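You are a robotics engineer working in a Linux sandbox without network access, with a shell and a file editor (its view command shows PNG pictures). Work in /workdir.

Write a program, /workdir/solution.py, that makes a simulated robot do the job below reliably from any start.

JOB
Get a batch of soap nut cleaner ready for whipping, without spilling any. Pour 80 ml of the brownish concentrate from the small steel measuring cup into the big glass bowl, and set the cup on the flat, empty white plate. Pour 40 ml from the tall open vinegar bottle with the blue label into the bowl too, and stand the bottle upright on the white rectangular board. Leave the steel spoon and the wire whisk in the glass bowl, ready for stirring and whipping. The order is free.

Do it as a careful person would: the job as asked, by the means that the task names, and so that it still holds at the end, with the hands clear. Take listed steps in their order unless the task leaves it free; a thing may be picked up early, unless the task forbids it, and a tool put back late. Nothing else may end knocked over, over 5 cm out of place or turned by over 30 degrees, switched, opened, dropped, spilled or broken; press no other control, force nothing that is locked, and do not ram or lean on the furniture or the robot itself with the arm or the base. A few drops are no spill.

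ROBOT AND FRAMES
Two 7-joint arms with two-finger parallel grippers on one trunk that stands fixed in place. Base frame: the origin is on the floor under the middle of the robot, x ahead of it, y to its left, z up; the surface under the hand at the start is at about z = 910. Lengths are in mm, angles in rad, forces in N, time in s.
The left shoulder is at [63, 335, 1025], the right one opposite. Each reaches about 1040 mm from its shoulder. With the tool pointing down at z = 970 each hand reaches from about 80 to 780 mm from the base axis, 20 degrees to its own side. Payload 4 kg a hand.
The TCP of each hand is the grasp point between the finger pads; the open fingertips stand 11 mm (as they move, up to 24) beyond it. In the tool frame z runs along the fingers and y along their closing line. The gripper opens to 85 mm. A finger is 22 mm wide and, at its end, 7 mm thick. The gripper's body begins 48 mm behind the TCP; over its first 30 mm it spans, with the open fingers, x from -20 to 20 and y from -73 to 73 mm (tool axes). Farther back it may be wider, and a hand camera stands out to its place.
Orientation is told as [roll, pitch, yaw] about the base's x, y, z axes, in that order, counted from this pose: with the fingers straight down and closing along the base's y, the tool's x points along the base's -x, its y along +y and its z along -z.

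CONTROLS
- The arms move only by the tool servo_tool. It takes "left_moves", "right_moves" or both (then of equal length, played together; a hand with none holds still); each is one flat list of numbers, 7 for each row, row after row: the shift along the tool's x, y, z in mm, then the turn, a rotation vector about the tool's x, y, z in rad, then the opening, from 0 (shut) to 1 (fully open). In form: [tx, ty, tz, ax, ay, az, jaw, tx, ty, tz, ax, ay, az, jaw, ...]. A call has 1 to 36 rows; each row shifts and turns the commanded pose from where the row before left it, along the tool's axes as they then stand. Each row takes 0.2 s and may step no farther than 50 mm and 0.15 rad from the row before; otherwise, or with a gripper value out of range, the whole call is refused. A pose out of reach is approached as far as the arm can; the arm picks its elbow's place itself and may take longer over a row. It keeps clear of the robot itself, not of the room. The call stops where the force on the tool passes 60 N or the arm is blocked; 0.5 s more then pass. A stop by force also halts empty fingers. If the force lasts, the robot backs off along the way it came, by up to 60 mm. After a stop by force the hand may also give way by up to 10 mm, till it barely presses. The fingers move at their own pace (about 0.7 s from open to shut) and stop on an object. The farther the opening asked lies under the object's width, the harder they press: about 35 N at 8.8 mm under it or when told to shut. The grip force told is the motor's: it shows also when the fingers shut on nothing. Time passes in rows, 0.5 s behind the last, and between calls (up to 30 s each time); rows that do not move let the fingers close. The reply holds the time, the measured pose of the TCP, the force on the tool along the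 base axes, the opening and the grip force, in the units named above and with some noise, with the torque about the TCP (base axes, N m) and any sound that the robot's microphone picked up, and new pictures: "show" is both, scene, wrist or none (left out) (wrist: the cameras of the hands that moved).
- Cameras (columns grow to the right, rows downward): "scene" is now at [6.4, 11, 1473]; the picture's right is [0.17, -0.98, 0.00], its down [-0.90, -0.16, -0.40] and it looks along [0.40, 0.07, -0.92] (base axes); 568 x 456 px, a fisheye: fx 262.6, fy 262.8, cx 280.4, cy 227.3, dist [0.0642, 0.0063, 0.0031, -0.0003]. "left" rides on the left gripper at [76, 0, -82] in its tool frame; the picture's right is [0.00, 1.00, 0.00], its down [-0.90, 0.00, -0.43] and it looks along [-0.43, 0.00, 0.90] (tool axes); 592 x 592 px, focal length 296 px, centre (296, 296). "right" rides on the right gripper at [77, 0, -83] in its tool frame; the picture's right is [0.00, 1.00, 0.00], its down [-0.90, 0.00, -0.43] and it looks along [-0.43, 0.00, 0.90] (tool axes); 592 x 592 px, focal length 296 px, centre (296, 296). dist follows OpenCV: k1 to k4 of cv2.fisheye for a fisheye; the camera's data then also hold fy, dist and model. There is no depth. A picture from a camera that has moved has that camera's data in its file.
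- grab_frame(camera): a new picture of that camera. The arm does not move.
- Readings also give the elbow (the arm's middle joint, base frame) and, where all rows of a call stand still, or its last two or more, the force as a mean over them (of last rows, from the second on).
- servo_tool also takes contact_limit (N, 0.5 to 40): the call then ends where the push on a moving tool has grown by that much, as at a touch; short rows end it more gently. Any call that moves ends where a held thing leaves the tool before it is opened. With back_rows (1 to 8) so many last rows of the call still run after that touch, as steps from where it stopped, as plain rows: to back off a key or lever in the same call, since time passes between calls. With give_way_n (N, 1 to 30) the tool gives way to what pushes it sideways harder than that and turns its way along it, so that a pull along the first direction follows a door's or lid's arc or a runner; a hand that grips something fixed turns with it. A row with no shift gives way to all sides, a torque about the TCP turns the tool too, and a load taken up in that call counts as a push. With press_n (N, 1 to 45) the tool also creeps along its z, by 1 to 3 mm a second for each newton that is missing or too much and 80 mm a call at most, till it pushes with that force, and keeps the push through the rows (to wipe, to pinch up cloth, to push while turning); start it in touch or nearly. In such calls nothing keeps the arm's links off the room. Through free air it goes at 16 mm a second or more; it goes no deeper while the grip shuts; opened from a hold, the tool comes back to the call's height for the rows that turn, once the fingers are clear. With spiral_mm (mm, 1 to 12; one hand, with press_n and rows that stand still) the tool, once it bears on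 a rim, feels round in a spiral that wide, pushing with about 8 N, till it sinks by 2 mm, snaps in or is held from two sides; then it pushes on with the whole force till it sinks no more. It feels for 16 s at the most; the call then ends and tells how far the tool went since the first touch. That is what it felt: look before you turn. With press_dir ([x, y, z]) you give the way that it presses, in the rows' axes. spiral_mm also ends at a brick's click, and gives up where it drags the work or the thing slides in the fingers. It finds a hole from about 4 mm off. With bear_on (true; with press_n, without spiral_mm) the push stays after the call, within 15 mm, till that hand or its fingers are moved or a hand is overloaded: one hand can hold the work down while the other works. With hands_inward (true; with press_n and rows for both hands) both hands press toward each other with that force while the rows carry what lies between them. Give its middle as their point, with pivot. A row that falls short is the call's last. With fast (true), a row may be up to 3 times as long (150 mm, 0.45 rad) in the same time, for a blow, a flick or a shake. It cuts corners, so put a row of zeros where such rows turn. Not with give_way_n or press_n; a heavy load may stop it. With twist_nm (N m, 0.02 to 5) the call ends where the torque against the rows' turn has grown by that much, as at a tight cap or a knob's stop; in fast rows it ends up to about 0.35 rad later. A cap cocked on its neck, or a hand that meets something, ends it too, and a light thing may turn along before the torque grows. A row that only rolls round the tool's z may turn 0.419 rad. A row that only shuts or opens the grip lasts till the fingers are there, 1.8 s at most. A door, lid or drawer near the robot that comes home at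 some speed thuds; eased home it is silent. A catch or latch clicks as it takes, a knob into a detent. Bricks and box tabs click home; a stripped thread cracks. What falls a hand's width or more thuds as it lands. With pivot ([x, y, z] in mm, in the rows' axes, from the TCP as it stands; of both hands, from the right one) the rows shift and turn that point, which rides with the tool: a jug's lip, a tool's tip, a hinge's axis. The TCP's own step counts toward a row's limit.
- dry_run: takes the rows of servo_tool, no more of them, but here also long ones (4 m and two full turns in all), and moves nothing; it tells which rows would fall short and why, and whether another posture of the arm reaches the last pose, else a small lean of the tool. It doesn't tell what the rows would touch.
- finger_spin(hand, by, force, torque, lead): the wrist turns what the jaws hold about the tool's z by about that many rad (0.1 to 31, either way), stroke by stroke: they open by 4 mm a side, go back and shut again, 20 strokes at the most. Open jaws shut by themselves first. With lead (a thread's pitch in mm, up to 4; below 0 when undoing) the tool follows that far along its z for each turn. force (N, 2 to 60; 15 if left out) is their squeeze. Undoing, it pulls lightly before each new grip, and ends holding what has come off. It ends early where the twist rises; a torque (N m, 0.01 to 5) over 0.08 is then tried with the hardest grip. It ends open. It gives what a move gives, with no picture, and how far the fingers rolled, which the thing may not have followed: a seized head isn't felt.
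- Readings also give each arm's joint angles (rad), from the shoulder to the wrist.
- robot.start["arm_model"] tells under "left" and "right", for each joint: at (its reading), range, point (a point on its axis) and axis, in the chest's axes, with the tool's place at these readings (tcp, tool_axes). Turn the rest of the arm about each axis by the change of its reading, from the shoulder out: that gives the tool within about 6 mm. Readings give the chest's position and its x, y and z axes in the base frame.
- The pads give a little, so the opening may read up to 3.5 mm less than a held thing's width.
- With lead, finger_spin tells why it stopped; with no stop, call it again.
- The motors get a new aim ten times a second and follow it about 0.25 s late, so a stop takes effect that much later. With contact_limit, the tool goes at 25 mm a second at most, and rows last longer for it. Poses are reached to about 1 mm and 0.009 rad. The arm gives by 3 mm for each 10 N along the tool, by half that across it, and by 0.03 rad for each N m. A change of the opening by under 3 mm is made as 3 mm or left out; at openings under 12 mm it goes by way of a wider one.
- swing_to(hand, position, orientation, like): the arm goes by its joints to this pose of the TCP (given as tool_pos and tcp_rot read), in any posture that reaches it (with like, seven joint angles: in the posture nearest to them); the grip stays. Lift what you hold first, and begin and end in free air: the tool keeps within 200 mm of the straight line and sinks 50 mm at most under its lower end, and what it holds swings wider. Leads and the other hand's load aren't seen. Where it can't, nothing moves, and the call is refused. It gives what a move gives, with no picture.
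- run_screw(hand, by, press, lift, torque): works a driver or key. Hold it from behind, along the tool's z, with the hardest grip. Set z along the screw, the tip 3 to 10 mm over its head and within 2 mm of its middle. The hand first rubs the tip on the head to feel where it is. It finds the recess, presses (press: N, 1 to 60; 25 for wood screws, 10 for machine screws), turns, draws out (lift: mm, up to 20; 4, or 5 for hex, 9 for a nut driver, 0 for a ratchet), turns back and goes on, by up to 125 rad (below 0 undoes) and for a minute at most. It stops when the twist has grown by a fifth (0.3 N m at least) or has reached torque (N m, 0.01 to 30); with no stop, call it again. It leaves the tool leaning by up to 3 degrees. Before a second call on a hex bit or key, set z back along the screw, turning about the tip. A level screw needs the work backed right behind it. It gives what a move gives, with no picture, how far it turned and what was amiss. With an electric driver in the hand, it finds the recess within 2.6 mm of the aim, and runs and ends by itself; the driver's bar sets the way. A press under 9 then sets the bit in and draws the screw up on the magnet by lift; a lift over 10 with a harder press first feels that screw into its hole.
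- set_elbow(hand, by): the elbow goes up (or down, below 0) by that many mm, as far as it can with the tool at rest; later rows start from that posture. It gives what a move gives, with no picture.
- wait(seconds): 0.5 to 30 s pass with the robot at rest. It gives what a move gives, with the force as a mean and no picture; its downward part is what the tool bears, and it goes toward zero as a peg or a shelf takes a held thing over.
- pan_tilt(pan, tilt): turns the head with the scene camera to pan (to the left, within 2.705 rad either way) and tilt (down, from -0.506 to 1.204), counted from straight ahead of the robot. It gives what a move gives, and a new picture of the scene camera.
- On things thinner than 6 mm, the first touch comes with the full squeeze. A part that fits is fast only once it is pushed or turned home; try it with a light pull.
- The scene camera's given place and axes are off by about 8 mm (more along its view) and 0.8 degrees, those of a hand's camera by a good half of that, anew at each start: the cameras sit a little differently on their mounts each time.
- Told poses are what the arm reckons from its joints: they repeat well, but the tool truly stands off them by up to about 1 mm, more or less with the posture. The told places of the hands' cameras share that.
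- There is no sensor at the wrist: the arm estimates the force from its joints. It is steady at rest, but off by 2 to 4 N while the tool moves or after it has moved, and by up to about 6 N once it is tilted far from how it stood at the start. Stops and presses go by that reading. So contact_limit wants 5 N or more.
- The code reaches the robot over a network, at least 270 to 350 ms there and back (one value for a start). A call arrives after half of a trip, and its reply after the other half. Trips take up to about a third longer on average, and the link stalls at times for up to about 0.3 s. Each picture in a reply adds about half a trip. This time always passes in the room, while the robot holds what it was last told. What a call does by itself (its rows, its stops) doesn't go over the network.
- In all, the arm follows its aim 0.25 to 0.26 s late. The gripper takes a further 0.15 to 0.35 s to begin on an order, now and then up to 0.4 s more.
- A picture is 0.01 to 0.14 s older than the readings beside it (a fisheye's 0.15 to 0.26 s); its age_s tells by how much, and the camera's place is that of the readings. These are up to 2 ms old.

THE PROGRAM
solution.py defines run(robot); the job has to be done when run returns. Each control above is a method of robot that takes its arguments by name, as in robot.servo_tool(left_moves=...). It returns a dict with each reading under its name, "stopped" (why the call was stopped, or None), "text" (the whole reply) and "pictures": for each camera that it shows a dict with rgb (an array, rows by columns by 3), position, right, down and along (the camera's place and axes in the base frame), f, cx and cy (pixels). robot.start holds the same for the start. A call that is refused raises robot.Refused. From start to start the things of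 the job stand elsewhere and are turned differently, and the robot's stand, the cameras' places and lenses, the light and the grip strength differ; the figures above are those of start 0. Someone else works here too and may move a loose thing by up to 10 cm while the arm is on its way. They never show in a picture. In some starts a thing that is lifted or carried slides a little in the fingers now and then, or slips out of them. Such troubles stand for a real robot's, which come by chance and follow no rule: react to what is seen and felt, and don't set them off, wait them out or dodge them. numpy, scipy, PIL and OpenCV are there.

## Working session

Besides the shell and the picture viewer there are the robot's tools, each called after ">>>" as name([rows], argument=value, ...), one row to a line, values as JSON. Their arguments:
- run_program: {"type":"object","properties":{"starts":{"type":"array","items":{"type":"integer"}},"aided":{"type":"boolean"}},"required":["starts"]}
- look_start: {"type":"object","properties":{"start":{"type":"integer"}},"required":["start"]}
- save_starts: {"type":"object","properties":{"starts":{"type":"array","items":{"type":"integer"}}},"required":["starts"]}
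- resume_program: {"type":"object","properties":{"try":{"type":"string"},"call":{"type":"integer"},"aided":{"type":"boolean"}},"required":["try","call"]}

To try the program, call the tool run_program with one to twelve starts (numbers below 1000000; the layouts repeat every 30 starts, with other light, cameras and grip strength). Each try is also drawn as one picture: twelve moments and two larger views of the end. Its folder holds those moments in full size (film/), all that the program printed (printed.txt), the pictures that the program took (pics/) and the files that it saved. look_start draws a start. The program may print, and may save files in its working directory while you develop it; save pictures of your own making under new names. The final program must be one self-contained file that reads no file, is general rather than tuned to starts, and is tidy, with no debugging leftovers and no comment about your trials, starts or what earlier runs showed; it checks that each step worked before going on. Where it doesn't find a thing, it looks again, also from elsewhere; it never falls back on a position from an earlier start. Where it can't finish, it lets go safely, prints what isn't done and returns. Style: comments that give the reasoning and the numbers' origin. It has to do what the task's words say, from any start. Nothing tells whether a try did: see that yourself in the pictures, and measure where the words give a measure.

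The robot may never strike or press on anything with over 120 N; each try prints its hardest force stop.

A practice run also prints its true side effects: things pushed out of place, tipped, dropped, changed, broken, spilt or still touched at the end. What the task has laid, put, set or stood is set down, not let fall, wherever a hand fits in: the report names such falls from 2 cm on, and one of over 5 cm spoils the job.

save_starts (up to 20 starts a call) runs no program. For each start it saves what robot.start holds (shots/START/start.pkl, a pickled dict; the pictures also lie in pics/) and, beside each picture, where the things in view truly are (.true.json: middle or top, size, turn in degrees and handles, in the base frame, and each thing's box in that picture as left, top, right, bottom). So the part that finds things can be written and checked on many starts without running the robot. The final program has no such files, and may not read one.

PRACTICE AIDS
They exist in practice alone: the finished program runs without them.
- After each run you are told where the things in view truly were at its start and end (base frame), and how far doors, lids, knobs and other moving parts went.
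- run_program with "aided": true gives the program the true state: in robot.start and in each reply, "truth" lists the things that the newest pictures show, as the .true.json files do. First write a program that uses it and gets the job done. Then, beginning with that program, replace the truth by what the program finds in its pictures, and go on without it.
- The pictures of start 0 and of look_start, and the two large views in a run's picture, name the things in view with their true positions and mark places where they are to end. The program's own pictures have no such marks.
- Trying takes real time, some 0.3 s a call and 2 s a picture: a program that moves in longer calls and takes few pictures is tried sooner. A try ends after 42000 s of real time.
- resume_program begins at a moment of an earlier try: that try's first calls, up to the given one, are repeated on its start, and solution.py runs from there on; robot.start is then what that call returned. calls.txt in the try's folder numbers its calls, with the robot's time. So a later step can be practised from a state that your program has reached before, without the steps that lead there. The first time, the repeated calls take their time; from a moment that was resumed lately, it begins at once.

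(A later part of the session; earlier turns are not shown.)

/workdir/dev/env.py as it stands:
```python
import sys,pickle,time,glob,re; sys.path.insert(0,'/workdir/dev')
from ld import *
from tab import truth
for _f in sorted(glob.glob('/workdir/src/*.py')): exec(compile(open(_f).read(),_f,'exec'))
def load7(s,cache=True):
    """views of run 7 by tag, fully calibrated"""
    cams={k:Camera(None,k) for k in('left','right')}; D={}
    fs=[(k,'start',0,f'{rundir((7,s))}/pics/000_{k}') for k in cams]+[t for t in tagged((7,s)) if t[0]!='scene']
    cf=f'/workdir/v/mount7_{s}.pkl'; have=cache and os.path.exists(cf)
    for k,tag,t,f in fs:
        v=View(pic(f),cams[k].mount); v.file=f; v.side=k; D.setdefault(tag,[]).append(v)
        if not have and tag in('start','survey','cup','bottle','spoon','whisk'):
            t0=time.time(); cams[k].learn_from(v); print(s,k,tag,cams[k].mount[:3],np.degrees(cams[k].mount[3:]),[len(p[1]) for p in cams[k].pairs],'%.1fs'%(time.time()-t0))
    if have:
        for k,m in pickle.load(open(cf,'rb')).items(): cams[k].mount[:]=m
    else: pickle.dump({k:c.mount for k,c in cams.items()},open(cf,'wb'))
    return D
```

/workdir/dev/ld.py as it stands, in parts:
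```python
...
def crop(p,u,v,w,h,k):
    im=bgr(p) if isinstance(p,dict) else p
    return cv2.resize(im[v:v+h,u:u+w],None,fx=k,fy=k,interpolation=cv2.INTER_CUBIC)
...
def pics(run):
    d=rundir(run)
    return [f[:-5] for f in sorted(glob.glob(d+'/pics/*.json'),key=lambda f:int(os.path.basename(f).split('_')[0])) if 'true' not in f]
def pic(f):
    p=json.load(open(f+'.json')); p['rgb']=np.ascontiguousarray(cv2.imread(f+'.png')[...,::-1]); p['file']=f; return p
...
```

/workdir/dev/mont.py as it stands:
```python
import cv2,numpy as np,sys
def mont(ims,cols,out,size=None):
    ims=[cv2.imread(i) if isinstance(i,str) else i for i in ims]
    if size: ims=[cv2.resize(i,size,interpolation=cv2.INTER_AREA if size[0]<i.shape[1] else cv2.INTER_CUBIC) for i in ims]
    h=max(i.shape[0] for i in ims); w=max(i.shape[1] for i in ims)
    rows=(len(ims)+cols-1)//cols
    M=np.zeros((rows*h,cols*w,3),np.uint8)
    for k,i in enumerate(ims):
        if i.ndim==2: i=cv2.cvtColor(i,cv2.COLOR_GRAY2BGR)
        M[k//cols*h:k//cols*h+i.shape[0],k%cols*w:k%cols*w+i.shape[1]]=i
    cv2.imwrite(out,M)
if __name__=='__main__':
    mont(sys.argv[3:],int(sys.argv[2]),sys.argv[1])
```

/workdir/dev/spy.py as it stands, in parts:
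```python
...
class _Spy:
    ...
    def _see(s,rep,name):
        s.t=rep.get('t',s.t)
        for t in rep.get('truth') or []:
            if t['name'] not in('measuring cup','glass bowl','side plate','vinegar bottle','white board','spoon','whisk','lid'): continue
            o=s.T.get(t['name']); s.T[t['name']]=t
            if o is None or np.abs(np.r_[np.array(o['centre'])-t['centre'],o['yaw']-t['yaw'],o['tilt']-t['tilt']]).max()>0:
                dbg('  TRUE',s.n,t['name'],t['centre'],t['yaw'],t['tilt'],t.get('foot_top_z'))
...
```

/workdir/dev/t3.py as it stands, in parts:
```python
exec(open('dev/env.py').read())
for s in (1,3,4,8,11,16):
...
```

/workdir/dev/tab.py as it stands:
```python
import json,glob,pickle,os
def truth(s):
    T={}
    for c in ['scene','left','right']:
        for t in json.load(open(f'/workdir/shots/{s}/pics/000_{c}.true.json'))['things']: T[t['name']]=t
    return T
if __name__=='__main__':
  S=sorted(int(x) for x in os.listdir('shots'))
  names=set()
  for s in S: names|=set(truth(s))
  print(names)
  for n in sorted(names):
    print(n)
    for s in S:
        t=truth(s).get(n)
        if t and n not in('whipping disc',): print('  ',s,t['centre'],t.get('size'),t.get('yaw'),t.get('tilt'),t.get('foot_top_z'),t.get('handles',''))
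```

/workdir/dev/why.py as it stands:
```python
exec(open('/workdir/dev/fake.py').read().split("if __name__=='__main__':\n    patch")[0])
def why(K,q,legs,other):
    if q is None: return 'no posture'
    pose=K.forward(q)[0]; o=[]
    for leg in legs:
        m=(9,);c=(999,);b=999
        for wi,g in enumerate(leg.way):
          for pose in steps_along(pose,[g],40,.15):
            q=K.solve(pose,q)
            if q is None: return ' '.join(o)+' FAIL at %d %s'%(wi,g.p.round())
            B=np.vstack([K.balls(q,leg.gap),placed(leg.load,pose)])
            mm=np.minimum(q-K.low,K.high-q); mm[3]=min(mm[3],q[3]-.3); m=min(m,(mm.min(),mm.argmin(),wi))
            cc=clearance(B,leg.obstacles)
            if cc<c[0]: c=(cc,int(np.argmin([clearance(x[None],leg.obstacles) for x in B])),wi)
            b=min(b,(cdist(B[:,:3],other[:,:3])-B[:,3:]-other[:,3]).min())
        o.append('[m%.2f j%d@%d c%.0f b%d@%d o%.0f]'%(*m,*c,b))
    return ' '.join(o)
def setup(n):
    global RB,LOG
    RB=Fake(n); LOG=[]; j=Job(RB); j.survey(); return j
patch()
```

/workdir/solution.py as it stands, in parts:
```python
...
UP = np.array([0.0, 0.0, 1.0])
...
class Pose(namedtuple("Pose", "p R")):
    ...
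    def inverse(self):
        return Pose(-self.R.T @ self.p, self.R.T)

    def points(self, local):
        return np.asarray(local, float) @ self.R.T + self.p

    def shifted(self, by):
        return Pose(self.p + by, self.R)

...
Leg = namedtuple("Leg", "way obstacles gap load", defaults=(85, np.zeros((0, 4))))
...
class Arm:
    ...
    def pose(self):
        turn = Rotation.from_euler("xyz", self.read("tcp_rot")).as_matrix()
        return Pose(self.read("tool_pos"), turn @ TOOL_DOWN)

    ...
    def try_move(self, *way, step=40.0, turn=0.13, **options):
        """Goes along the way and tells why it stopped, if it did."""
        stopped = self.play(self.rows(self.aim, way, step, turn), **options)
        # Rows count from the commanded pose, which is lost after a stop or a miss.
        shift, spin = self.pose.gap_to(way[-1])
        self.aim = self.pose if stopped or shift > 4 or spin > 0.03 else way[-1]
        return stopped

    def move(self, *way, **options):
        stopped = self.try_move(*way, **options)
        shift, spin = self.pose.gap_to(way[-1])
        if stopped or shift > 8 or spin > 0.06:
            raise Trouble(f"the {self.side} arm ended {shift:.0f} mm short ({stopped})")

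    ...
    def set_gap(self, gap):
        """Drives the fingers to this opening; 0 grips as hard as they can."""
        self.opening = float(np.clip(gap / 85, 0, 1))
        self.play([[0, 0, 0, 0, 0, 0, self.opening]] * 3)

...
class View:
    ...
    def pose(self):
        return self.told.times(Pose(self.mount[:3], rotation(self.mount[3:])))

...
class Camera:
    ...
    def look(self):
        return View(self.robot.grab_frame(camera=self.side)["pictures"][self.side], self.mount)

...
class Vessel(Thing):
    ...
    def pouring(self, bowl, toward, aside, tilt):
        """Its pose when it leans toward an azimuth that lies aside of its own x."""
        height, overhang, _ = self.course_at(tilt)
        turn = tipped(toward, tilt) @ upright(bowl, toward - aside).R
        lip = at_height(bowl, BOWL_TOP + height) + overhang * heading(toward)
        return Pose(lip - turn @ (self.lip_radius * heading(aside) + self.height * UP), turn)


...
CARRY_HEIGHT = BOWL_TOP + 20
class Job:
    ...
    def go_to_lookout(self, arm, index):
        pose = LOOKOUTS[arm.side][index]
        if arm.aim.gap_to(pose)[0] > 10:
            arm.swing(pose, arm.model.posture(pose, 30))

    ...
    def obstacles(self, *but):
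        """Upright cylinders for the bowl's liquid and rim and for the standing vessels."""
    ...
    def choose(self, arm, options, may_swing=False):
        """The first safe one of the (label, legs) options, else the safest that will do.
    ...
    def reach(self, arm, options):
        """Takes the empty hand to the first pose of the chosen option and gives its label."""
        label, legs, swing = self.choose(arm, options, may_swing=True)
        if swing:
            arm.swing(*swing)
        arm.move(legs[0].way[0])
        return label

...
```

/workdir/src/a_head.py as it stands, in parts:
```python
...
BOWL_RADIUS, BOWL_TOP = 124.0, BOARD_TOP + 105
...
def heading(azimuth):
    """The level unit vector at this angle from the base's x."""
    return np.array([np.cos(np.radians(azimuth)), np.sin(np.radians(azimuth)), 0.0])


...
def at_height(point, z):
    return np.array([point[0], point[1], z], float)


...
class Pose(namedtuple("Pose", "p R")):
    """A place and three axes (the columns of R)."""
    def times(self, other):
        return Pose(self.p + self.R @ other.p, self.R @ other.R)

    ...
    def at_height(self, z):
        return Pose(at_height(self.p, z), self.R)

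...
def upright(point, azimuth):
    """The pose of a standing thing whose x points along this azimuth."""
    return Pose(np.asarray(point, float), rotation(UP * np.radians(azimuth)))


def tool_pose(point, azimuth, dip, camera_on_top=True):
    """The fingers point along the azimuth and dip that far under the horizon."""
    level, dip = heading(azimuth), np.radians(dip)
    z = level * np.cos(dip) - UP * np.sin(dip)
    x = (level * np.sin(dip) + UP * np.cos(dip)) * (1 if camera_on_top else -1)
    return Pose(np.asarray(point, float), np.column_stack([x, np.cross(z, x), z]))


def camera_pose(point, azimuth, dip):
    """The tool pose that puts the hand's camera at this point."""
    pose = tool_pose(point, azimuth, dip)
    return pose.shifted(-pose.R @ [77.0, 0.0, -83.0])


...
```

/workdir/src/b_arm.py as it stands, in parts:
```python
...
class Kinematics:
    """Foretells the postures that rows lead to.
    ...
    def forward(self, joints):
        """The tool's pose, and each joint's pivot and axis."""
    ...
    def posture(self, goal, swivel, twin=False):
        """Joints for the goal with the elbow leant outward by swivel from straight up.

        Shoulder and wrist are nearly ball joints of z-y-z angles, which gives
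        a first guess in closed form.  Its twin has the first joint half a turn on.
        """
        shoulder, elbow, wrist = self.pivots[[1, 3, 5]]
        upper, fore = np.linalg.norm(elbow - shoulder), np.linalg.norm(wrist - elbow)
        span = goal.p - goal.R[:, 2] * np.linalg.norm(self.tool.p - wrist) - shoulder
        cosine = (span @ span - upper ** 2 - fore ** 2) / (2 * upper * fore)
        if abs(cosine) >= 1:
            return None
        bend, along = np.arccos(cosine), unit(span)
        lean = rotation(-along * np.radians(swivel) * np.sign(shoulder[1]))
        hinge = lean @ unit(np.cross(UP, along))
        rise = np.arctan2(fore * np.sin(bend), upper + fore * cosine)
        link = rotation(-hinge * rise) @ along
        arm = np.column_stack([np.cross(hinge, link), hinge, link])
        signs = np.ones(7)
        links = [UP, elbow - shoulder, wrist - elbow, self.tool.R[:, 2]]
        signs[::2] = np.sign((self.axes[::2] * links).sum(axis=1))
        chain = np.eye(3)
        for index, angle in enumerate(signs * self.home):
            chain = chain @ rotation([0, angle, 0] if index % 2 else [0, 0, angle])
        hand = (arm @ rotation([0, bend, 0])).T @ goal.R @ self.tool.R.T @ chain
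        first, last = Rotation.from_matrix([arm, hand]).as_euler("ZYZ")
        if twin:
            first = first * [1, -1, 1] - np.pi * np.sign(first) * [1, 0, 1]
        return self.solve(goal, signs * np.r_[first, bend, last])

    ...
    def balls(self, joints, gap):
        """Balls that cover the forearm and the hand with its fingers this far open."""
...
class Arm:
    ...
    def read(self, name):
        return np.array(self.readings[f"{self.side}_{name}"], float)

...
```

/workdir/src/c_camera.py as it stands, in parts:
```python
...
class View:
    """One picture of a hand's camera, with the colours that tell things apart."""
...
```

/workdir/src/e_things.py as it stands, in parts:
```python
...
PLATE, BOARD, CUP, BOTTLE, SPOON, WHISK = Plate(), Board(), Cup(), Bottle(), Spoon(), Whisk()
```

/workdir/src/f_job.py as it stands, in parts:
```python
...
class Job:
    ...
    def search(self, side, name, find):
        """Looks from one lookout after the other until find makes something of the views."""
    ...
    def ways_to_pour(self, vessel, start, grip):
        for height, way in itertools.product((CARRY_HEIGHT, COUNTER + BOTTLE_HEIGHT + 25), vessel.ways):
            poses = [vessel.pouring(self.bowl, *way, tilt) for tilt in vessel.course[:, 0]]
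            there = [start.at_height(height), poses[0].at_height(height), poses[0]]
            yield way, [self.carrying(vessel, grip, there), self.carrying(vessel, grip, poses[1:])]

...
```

View /workdir/v/a.png

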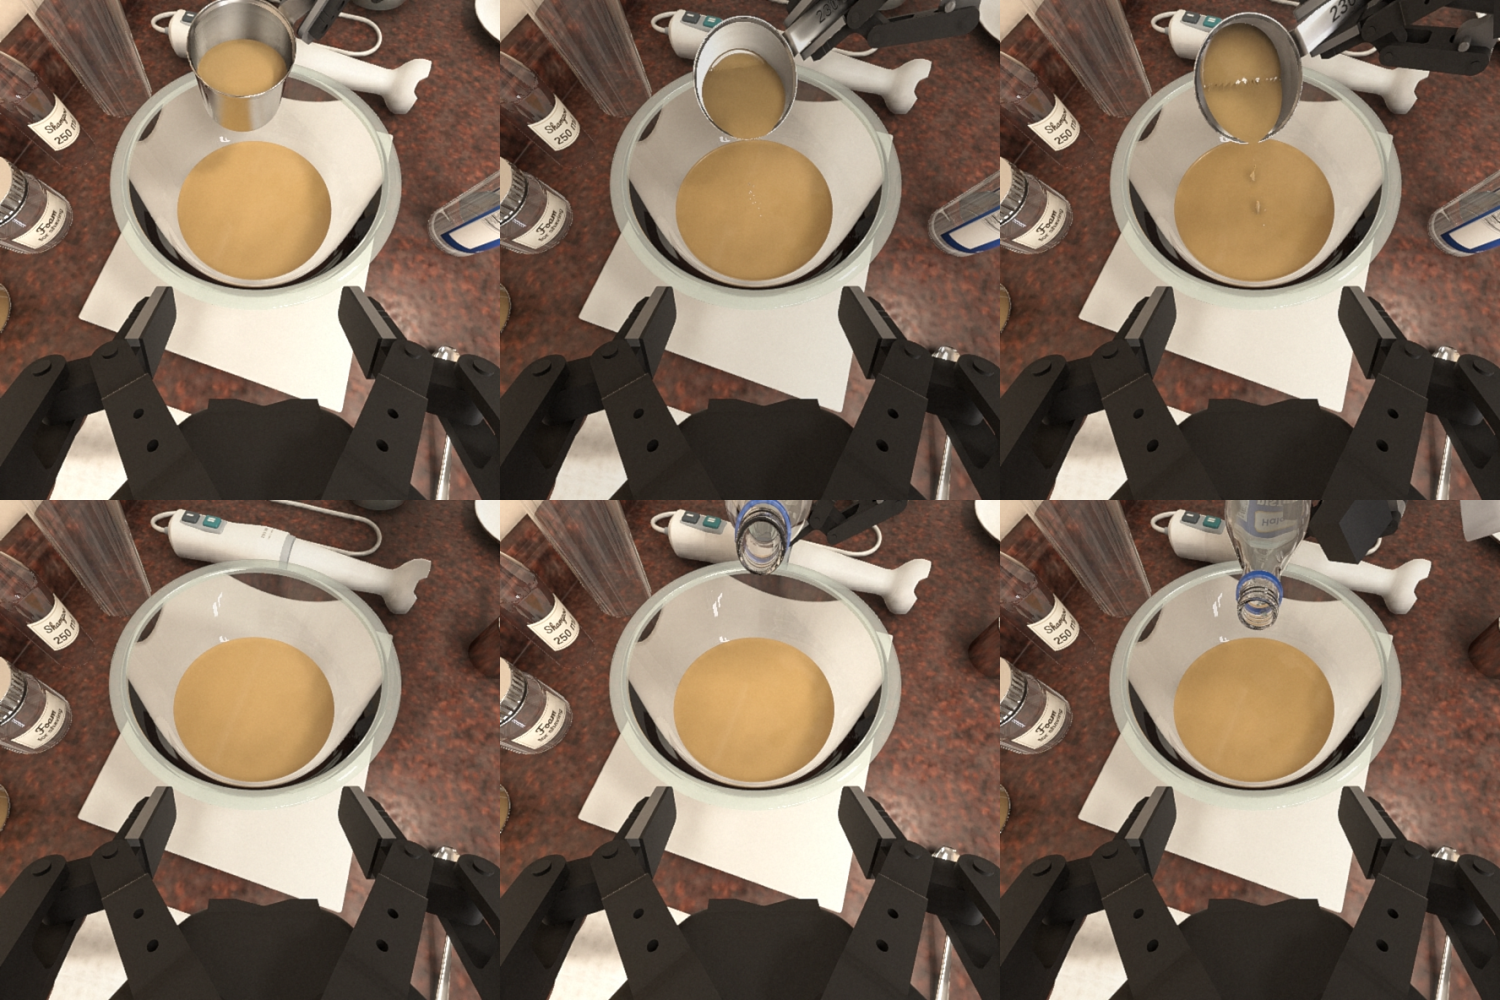

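```bash
cd /workdir && for s in 1 2 21; do grep -E "STOP" runs/008_start$s/log.txt | cut -c1-330; done; python - <<'E'
exec(open('dev/env.py').read())
for s in (1,2,21,0,20):
    st=pickle.load(open(f'shots/{s}/start.pkl','rb')); K=Kinematics(st,'right'); b=truth(s)['glass bowl']['centre']; print(s,'bowl',b,'shoulder',K.pivots[1])
    lo=(0,)
    for l in open(f'runs/008_start{s}/log.txt'):
        m=re.search(r'right \[.*?\] q\[(.*?)\]',l)
        if m:
            q=np.array(m.group(1).split(),float); P,pv,_=K.forward(q)
            if 'STOP' in l: print('  STOP',l.split()[1],'elbow',pv[3].round(),'wrist',pv[5].round(),'tcp',P.p.round(),'rel',pv[3,1]-b[1],pv[5,1]-b[1])
            else: lo=min(lo,(min(pv[3,1],pv[5,1])-b[1],l.split()[1],pv[3].round().tolist(),pv[5].round().tolist()))
    print('  farthest free',lo)
mount=[l for l in open('runs/008_start0/log.txt') if 'MOUNT left' in l][-1]
mount=np.array(eval(mount[mount.index('['):mount.index(']')+1]))
v=View(pic(pics((8,0))[13]),mount)
c=np.array([646,7,1057.]); 
cv2.imwrite('v/b.png',crop(pic(pics((8,0))[13]),200,0,200,180,4))
print(os.listdir('runs/008_start1/film'))
E
```

```text
CALL 113 t=168.1 real=491 stand<do_cup servo_tool right [262.3 -496.3 1085.8] q[-2.0 1.0 -1.8 1.7 0.2 1.6 1.4] F[0.6 -1.2 0.6] gap 18.1 STOP stopped in row 30 (right hand): the arm was blocked (forearm on something outside); the commanded pose is now the measured one 
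CALL 220 t=350.4 real=2283 do_utensil servo_tool left [644.5 96.6 1014.0] q[0.1 0.5 -0.6 1.6 1.0 0.8 -1.2] F[-0.7 -1.7 1.6] gap 9.7 STOP stopped in row 18 (left hand): the force on the tool changed by as much as was asked; the commanded pose now lies on the row's line as far along as the tool got 
CALL 236 t=388.1 real=2335 take<do_utensil servo_tool left [225.8 400.0 984.0] q[-1.8 0.7 -2.2 2.3 0.6 1.4 0.9] F[0.3 -0.5 -0.9] gap 0.0 STOP stopped in row 5 (left hand): the held thing left the tool; the commanded pose is now the measured one 
CALL 275 t=479.9 real=2493 stand<do_cup servo_tool right [261.7 -497.0 1091.6] q[-2.1 0.6 -1.4 1.7 -0.1 1.6 1.9] F[2.3 -0.8 -1.4] gap 18.1 STOP stopped in row 20 (right hand): the arm was blocked (forearm on something outside); the commanded pose is now the measured one 
CALL 293 t=520.0 real=2598 stand<do_cup servo_tool right [262.4 -507.2 1092.5] q[-2.1 0.7 -1.4 1.7 -0.1 1.6 1.9] F[1.3 -0.3 -0.4] gap 18.5 STOP stopped in row 19 (right hand): the arm was blocked (forearm on something outside); the commanded pose is now the measured one 
CALL 121 t=171.7 real=486 stand<do_cup servo_tool right [364.3 -457.9 1091.0] q[-1.8 0.7 -1.5 1.6 -0.1 1.4 1.6] F[-1.0 9.6 -2.6] gap 18.1 STOP stopped in row 30 (right hand): the arm was blocked (forearm on something outside); the commanded pose is now the measured one 
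CALL 241 t=373.9 real=2203 do_utensil servo_tool left [734.5 186.6 1014.2] q[0.1 0.6 -0.4 1.4 0.9 0.7 -1.4] F[0.7 -3.1 4.4] gap 9.7 STOP stopped in row 18 (left hand): the force on the tool changed by as much as was asked; the commanded pose now lies on the row's line as far along as the tool got 
CALL 121 t=171.1 real=492 stand<do_cup servo_tool right [285.5 -541.0 1091.5] q[-1.9 0.7 -1.2 1.5 -0.1 1.7 1.9] F[-2.9 0.5 0.7] gap 18.0 STOP stopped in row 32 (right hand): the arm was blocked (forearm on something outside); the commanded pose is now the measured one 
CALL 232 t=352.9 real=2214 do_utensil servo_tool left [646.3 50.2 1014.0] q[0.3 0.6 -0.6 1.5 1.0 0.9 -1.2] F[-2.8 -0.5 2.7] gap 9.3 STOP stopped in row 18 (left hand): the force on the tool changed by as much as was asked; the commanded pose now lies on the row's line as far along as the tool got 
CALL 282 t=469.5 real=2410 stand<do_cup servo_tool right [250.5 -544.0 1092.4] q[-2.0 0.6 -1.2 1.5 -0.1 1.7 2.0] F[-1.9 1.9 0.9] gap 18.3 STOP stopped in row 19 (right hand): the arm was blocked (forearm on something outside); the commanded pose is now the measured one 
CALL 302 t=515.7 real=2514 stand<do_cup servo_tool right [248.1 -542.3 1090.2] q[-2.0 0.6 -1.2 1.5 -0.1 1.7 2.0] F[-1.9 2.9 0.5] gap 18.0 STOP stopped in row 19 (right hand): the arm was blocked (forearm on something outside); the commanded pose is now the measured one 
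1 bowl [585.0, 100.0, 970.0] shoulder [  63.1 -334.5 1024.9]
  STOP 113 elbow [ -98. -643. 1258.] wrist [ 208. -700. 1301.] tcp [ 267. -492. 1079.] rel -743.4806210597965 -800.2849477059474
  STOP 275 elbow [ -66. -525. 1376.] wrist [ 192. -694. 1316.] tcp [ 258. -497. 1087.] rel -625.3111120685419 -794.3981895096322
  STOP 293 elbow [ -84. -555. 1351.] wrist [ 178. -718. 1290.] tcp [ 255. -502. 1082.] rel -654.5431499348397 -818.4178271315398
  farthest free (np.float64(-727.7298530643312), '201', [68.0, -628.0, 1323.0], [301.0, -433.0, 1240.0])
2 bowl [685.0, 150.0, 970.0] shoulder [  63.5 -334.  1024.8]
  STOP 121 elbow [ -11. -587. 1351.] wrist [ 293. -664. 1334.] tcp [ 387. -463. 1118.] rel -736.542308816438 -813.845676982394
  farthest free (np.float64(-760.3390603861325), '213', [226.0, -610.0, 1291.0], [406.0, -362.0, 1222.0])
21 bowl [585.0, 50.0, 970.0] shoulder [  62.5 -334.7 1024.9]
  STOP 121 elbow [ -35. -579. 1350.] wrist [ 212. -766. 1298.] tcp [ 280. -551. 1086.] rel -629.1700717546119 -815.7786924285303
  STOP 282 elbow [ -46. -538. 1375.] wrist [ 180. -752. 1333.] tcp [ 259. -566. 1099.] rel -587.6578992583393 -802.3470877837462
  STOP 302 elbow [ -46. -538. 1375.] wrist [ 180. -752. 1333.] tcp [ 259. -566. 1099.] rel -587.6578992583393 -802.3470877837462
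  farthest free (np.float64(-678.951169564439), '210', [282.0, -629.0, 1221.0], [346.0, -332.0, 1138.0])
0 bowl [635.0, 100.0, 970.0] shoulder [  63.2 -334.4 1024.8]
  farthest free (np.float64(-780.406006070049), '117', [-74.0, -596.0, 1322.0], [212.0, -680.0, 1220.0])
20 bowl [585.0, 50.0, 970.0] shoulder [  62.6 -334.7 1024.6]
  STOP 210 elbow [ 251. -650. 1221.] wrist [ 344. -361. 1138.] tcp [ 457.  -93. 1031.] rel -699.5541654242661 -410.9777142074492
  farthest free (np.float64(-758.4875794145432), '120', [-99.0, -582.0, 1322.0], [161.0, -708.0, 1199.0])
['03_90s.png', '08_279s.png', '02_63s.png', '04_111s.png', '06_177s.png', '09_370s.png', '05_140s.png', '00_0s.png', '10_458s.png', '01_27s.png', '11_551s.png', '07_225s.png']
```

```bash
cd /workdir && python - <<'E'
exec(open('dev/ld.py').read())
a=cv2.imread('runs/008_start1/film/06_177s.png'); print(a.shape)
mont([cv2.resize(a,(960,720)),'v/b.png'],2,'v/a.png')
E
grep -E "CALL (23[3-9]|24[0-3]) |TRUE (23[3-9]|24[0-3]) " runs/008_start1/log.txt | cut -c1-200
```

```text
(400, 640, 3)
CALL 233 t=383.9 real=2328 close_in<take servo_tool left [225.4 399.7 938.0] q[-1.7 0.8 -2.1 2.4 0.7 1.3 0.8] F[0.7 0.2 0.2] gap 42.0  
CALL 234 t=383.9 real=2329 close_in<take grab_frame left PIC 103
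CALL 235 t=386.5 real=2332 take<do_utensil servo_tool left [225.5 399.7 938.1] q[-1.7 0.8 -2.1 2.4 0.7 1.3 0.8] F[0.9 0.4 0.6] gap 20.8  
  TRUE 235 whisk [228.0, 280.0, 937.0] -90.0 0 [910.0, 963.0]
CALL 236 t=388.1 real=2335 take<do_utensil servo_tool left [225.8 400.0 984.0] q[-1.8 0.7 -2.2 2.3 0.6 1.4 0.9] F[0.3 -0.5 -0.9] gap 0.0 STOP stopped in row 5 (left hand): the held thing left the tool
  TRUE 236 whisk [227.0, 281.0, 937.0] -90.0 0 [910.0, 963.0]
CALL 237 t=390.2 real=2337 take<do_utensil servo_tool left [225.7 400.0 983.9] q[-1.8 0.7 -2.2 2.3 0.6 1.4 0.9] F[0.0 0.2 -0.5] gap 42.0  
CALL 238 t=392.7 real=2340 take<do_utensil servo_tool left [228.0 286.4 1044.7] q[-1.7 0.5 -2.4 2.1 0.3 1.4 0.7] F[0.4 1.0 1.0] gap 42.0  
CALL 239 t=394.9 real=2343 take<do_utensil servo_tool left [228.0 286.7 1044.5] q[-1.7 0.5 -2.4 2.1 0.3 1.4 0.7] F[0.3 1.1 1.1] gap 85.3  
CALL 240 t=398.5 real=2349 reach<take servo_tool left [340.6 253.0 1238.4] q[-1.4 0.2 -2.0 1.3 0.2 1.8 1.1] F[0.0 1.4 -1.9] gap 85.3  
CALL 241 t=399.7 real=2351 reach<take swing_to left [340.7 253.7 1238.3] q[-1.5 0.2 -2.0 1.3 0.2 1.8 1.1] F[-0.5 0.3 0.6] gap 85.3  
CALL 242 t=401.9 real=2354 reach<take servo_tool left [226.6 287.5 1044.7] q[-1.7 0.5 -2.4 2.1 0.3 1.4 0.7] F[1.8 0.0 2.0] gap 85.3  
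CALL 243 t=401.9 real=2355 take<do_utensil grab_frame left PIC 104
```

View /workdir/v/a.png

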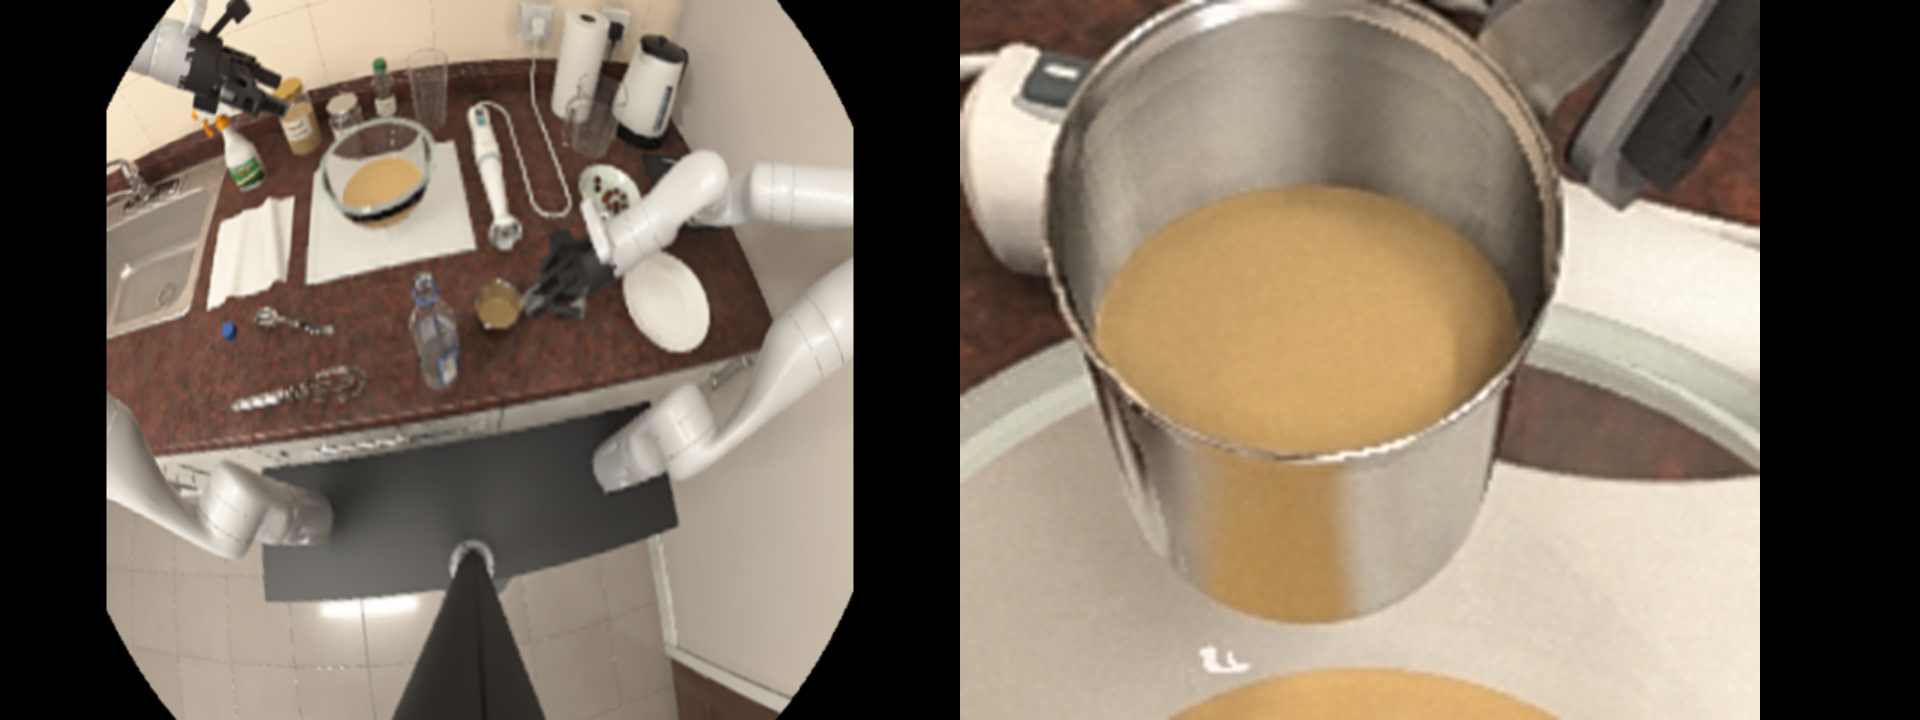

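```bash
cd /workdir && cat > dev/g1.py <<'E'
exec(open('/workdir/dev/why.py').read())
j=setup(0); K=j.right.model
def grip(d,x0,z0):
    R=tool_pose([0,0,0],0,d).R; return Pose(np.array([0,0,52.])-R@[x0,0,z0],R)
for d,x0,z0 in eval(sys.argv[1]):
  G=grip(d,x0,z0); print('dip',d,G.p)
  for way in [(t,a) for a in(40,50) for t in(75,90,105,120,135)]:
    out=[]
    for b in((585,50),(685,150),(585,150),(685,50)):
        j.bowl=np.array([*b,950.]); j.places[BOTTLE]=None
        lp=camera_pose(at_height(j.bowl,BOWL_TOP+172)-130*heading(-70),-70,47); other=j.left.model.balls(j.left.model.posture(lp,40),85)
        start=upright([b[0]-285,b[1]-198,910],90); CUP.ways=[way]
        _,legs=next(j.ways_to_pour(CUP,start,G)); q=K.posture(start.times(G),40)
        out.append(why(K,q,legs,other)[-24:].replace('[','').replace(']','').ljust(24))
    print('  ',way,*out)
E
python dev/g1.py "[(30,0,-8),(38,6,-10),(50,13,-14)]"
```

```text
dip 30 [ 6.93  0.   48.  ]
   (75, 40) .35 j6@3 c12 b29@1 o-38  at 3  684.  130. 1067.   at 3  584.  130. 1067.   at 3  684.   30. 1067.  
   (90, 40) 0.67 j3@3 c11 b29@1 o-9  at 3  689.  130. 1067.   0.04 j3@3 c11 b29@1 o-8  0.19 j3@3 c11 b29@1 o-9 
   (105, 40) 0.87 j3@0 c12 b29@1 o-1  at 3  694.  132. 1067.   0.46 j3@3 c12 b29@1 o-1  0.55 j3@3 c12 b29@1 o-1 
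   (120, 40) 1.07 j3@3 c11 b29@1 o21  0.33 j3@3 c11 b29@1 o21  0.73 j3@3 c11 b29@1 o21  0.66 j3@0 c11 b29@1 o21 
   (135, 40) 0.77 j3@0 c12 b29@1 o35  at 1  733.  108. 1091.   0.65 j3@0 c12 b29@1 o35  0.02 j3@0 c12 b29@1 o35 
   (75, 50) .87 j4@0 c12 b29@1 o-40  at 3  685.  129. 1068.   at 3  585.  129. 1068.   at 3  685.   29. 1068.  
   (90, 50) 0.06 j6@3 c11 b29@1 o-2  at 3  690.  130. 1068.   0.33 j6@3 c11 b29@1 o-2  0.46 j3@3 c11 b29@1 o-2 
   (105, 50) 0.75 j3@0 c12 b29@1 o-5  0.28 j3@3 c12 b29@1 o-5  0.68 j3@3 c12 b29@1 o-5  0.78 j3@3 c12 b29@1 o-5 
   (120, 50) 0.93 j3@2 c11 b29@1 o18  0.62 j3@3 c11 b29@1 o18  0.93 j3@3 c11 b29@1 o18  0.87 j3@0 c11 b29@1 o18 
   (135, 50) 0.86 j3@3 c12 b29@1 o37  0.30 j3@0 c12 b29@1 o38  0.87 j3@0 c12 b29@1 o37  0.46 j3@0 c12 b29@1 o38 
dip 38 [ 4.19  0.   41.12]
   (75, 40) .01 j3@3 c12 b29@1 o-53  at 3  681.  123. 1068.   at 3  581.  123. 1068.   at 3  681.   23. 1068.  
   (90, 40) .46 j5@3 c11 b29@1 o-31  at 3  688.  123. 1068.   at 3  588.  123. 1068.   at 3  688.   23. 1068.  
   (105, 40) 0.72 j5@3 c12 b29@1 o-2  at 3  695.  125. 1068.   0.21 j3@3 c12 b29@1 o-3  0.39 j3@3 c12 b29@1 o-2 
   (120, 40) 0.97 j5@3 c11 b29@1 o15  0.14 j3@3 c11 b29@1 o14  0.58 j3@3 c11 b29@1 o15  0.56 j3@0 c11 b29@1 o14 
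   (135, 40) 0.71 j3@0 c12 b29@1 o29  at 1  733.  105. 1084.   0.38 j5@0 c12 b29@1 o29  at 1  733.    5. 1084.  
   (75, 50) .16 j3@3 c12 b29@1 o-57  at 3  681.  123. 1069.   at 3  581.  123. 1069.   at 3  681.   23. 1069.  
   (90, 50) .63 j5@3 c11 b29@1 o-23  at 3  688.  123. 1069.   at 3  588.  123. 1069.   .18 j3@3 c11 b29@1 o-23 
   (105, 50) 0.86 j3@0 c12 b29@1 o-2  0.16 j3@3 c12 b29@1 o-2  0.44 j3@3 c12 b29@1 o-2  0.62 j3@3 c12 b29@1 o-2 
   (120, 50) 1.01 j3@1 c11 b29@1 o12  0.47 j3@3 c11 b29@1 o12  0.73 j5@0 c11 b29@1 o12  0.77 j3@0 c11 b29@1 o12 
   (135, 50) 0.91 j3@3 c12 b29@1 o28  0.14 j3@0 c12 b29@1 o28  0.52 j5@0 c12 b29@1 o28  0.36 j3@0 c12 b29@1 o28 
dip 50 [-0.96  0.   32.92]
   (75, 40) at 3  575.   16. 1071.   at 2  671.   98. 1050.   at 3  575.  116. 1071.   at 3  675.   16. 1071.  
   (90, 40) .09 j5@3 c11 b29@1 o-66  at 2  684.   96. 1050.   at 3  584.  114. 1071.   at 3  684.   14. 1071.  
   (105, 40) .40 j5@3 c12 b29@1 o-30  at 2  698.   98. 1050.   at 3  594.  115. 1071.   .01 j3@3 c12 b29@1 o-30 
   (120, 40) m0.66 j5@3 c11 b29@1 o6  at 3  702.  119. 1071.   m0.37 j3@3 c11 b29@1 o6  m0.36 j3@0 c11 b29@1 o6 
   (135, 40) 0.60 j3@0 c12 b29@1 o21  at 1  734.  100. 1076.   0.38 j3@0 c12 b29@1 o20  at 1  734.    0. 1076.  
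   (75, 50) at 3  575.   16. 1071.   at 2  670.   99. 1050.   at 3  575.  116. 1071.   at 3  675.   16. 1071.  
   (90, 50) .19 j5@3 c11 b29@1 o-45  at 2  684.   96. 1050.   at 3  584.  114. 1071.   at 3  684.   14. 1071.  
   (105, 50) .50 j5@3 c12 b29@1 o-13  at 3  694.  115. 1071.   .01 j3@3 c12 b29@1 o-13  .31 j3@3 c12 b29@1 o-13 
   (120, 50) 0.77 j5@3 c11 b29@1 o13  0.11 j3@3 c11 b29@1 o13  0.56 j3@3 c11 b29@1 o13  0.57 j3@0 c11 b29@1 o13 
   (135, 50) 0.78 j3@0 c12 b29@1 o19  at 1  734.  100. 1076.   0.59 j3@0 c12 b29@1 o19  0.14 j3@0 c12 b29@1 o19 
```

```bash
cd /workdir && cp solution.py dev/sol_008.py && cat > dev/e4.py <<'E'

def run(robot):
    np.set_printoptions(suppress=True,precision=1,linewidth=200)
    j=Job(robot); a=j.right; T={t['name']:t for t in robot.start['truth']}
    def cup():
        for t in j.readings.get('truth') or []: T[t['name']]=t
        return T['measuring cup']
    c=cup(); az=c['yaw']+180; F=upright(at_height(c['centre'],910)+43.5*heading(az),az)
    j.bowl=at_height(T['glass bowl']['centre'],950); j.places[BOTTLE]=upright(at_height(T['vinegar bottle']['centre'],910),0)
    j.go_to_lookout(j.left,0)
    R=tool_pose([0,0,0],0,38).R; G=Pose(np.array([0,0,52.])-R@[6,0,-10],R)
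    F=upright(F.p,az+15)
    app=[G.shifted([-70,0,85]),G.shifted([-30,0,30]),G]
    CUP.ways=[(120,50)]; CUP.width=78; CUP.opening=85
    j.reach(a,[(None,[Leg([F.times(p) for p in app],j.obstacles(CUP))]+l) for _,l in j.ways_to_pour(CUP,F,G)])
    def say(tag):
        c=cup(); P=a.pose.times(G.inverse()).times(upright([0,0,0],-15))
        print(tag,'gap',a.gap,'N',j.readings['right_gripper_force'],'off',P.inverse().points(c['centre'])-[-43.5,0,26],'tilt',c['tilt'],'want %.0f'%np.degrees(np.arccos(min(1,P.R[2,2]))),j.readings['stopped'] or '')
    a.move(F.times(app[1]),step=10); a.camera.look()
    a.move(F.times(app[2]),step=5); a.camera.look(); say('in')
    a.set_gap(0); say('shut')
    a.try_move(F.times(G).shifted(8*UP),step=4); say('8mm')
    a.try_move(F.at_height(CARRY_HEIGHT).times(G),step=12); say('lift'); a.camera.look()
    if a.gap<60: return
    S=F.at_height(CARRY_HEIGHT)
    way,legs,_=j.choose(a,j.ways_to_pour(CUP,S,G))
    for i in range(2):
        a.try_move(*legs[0].way,step=20,turn=.08); say('carry')
        for t in ((25,0) if i==0 else (25,35,45,55,65,0)):
            a.try_move(CUP.pouring(j.bowl,*way,t).times(G),step=20,turn=.06 if t<30 else .01); say('tip')
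            if t in(45,65): a.camera.look()
        a.try_move(*legs[0].way[::-1],step=20,turn=.08); say('back')
    a.try_move(F.times(G).shifted(30*UP),step=20); a.camera.look()
    a.try_move(F.times(G),step=2,contact_limit=6); say('down')
    a.set_gap(85); say('open')
    a.move(F.times(app[1]),F.times(app[0]),step=10); print(F.p,cup()['centre'],cup()['yaw'])
E
cat src/*.py dev/e4.py > solution.py; python -c "import solution"
```

```text
(no output)
```

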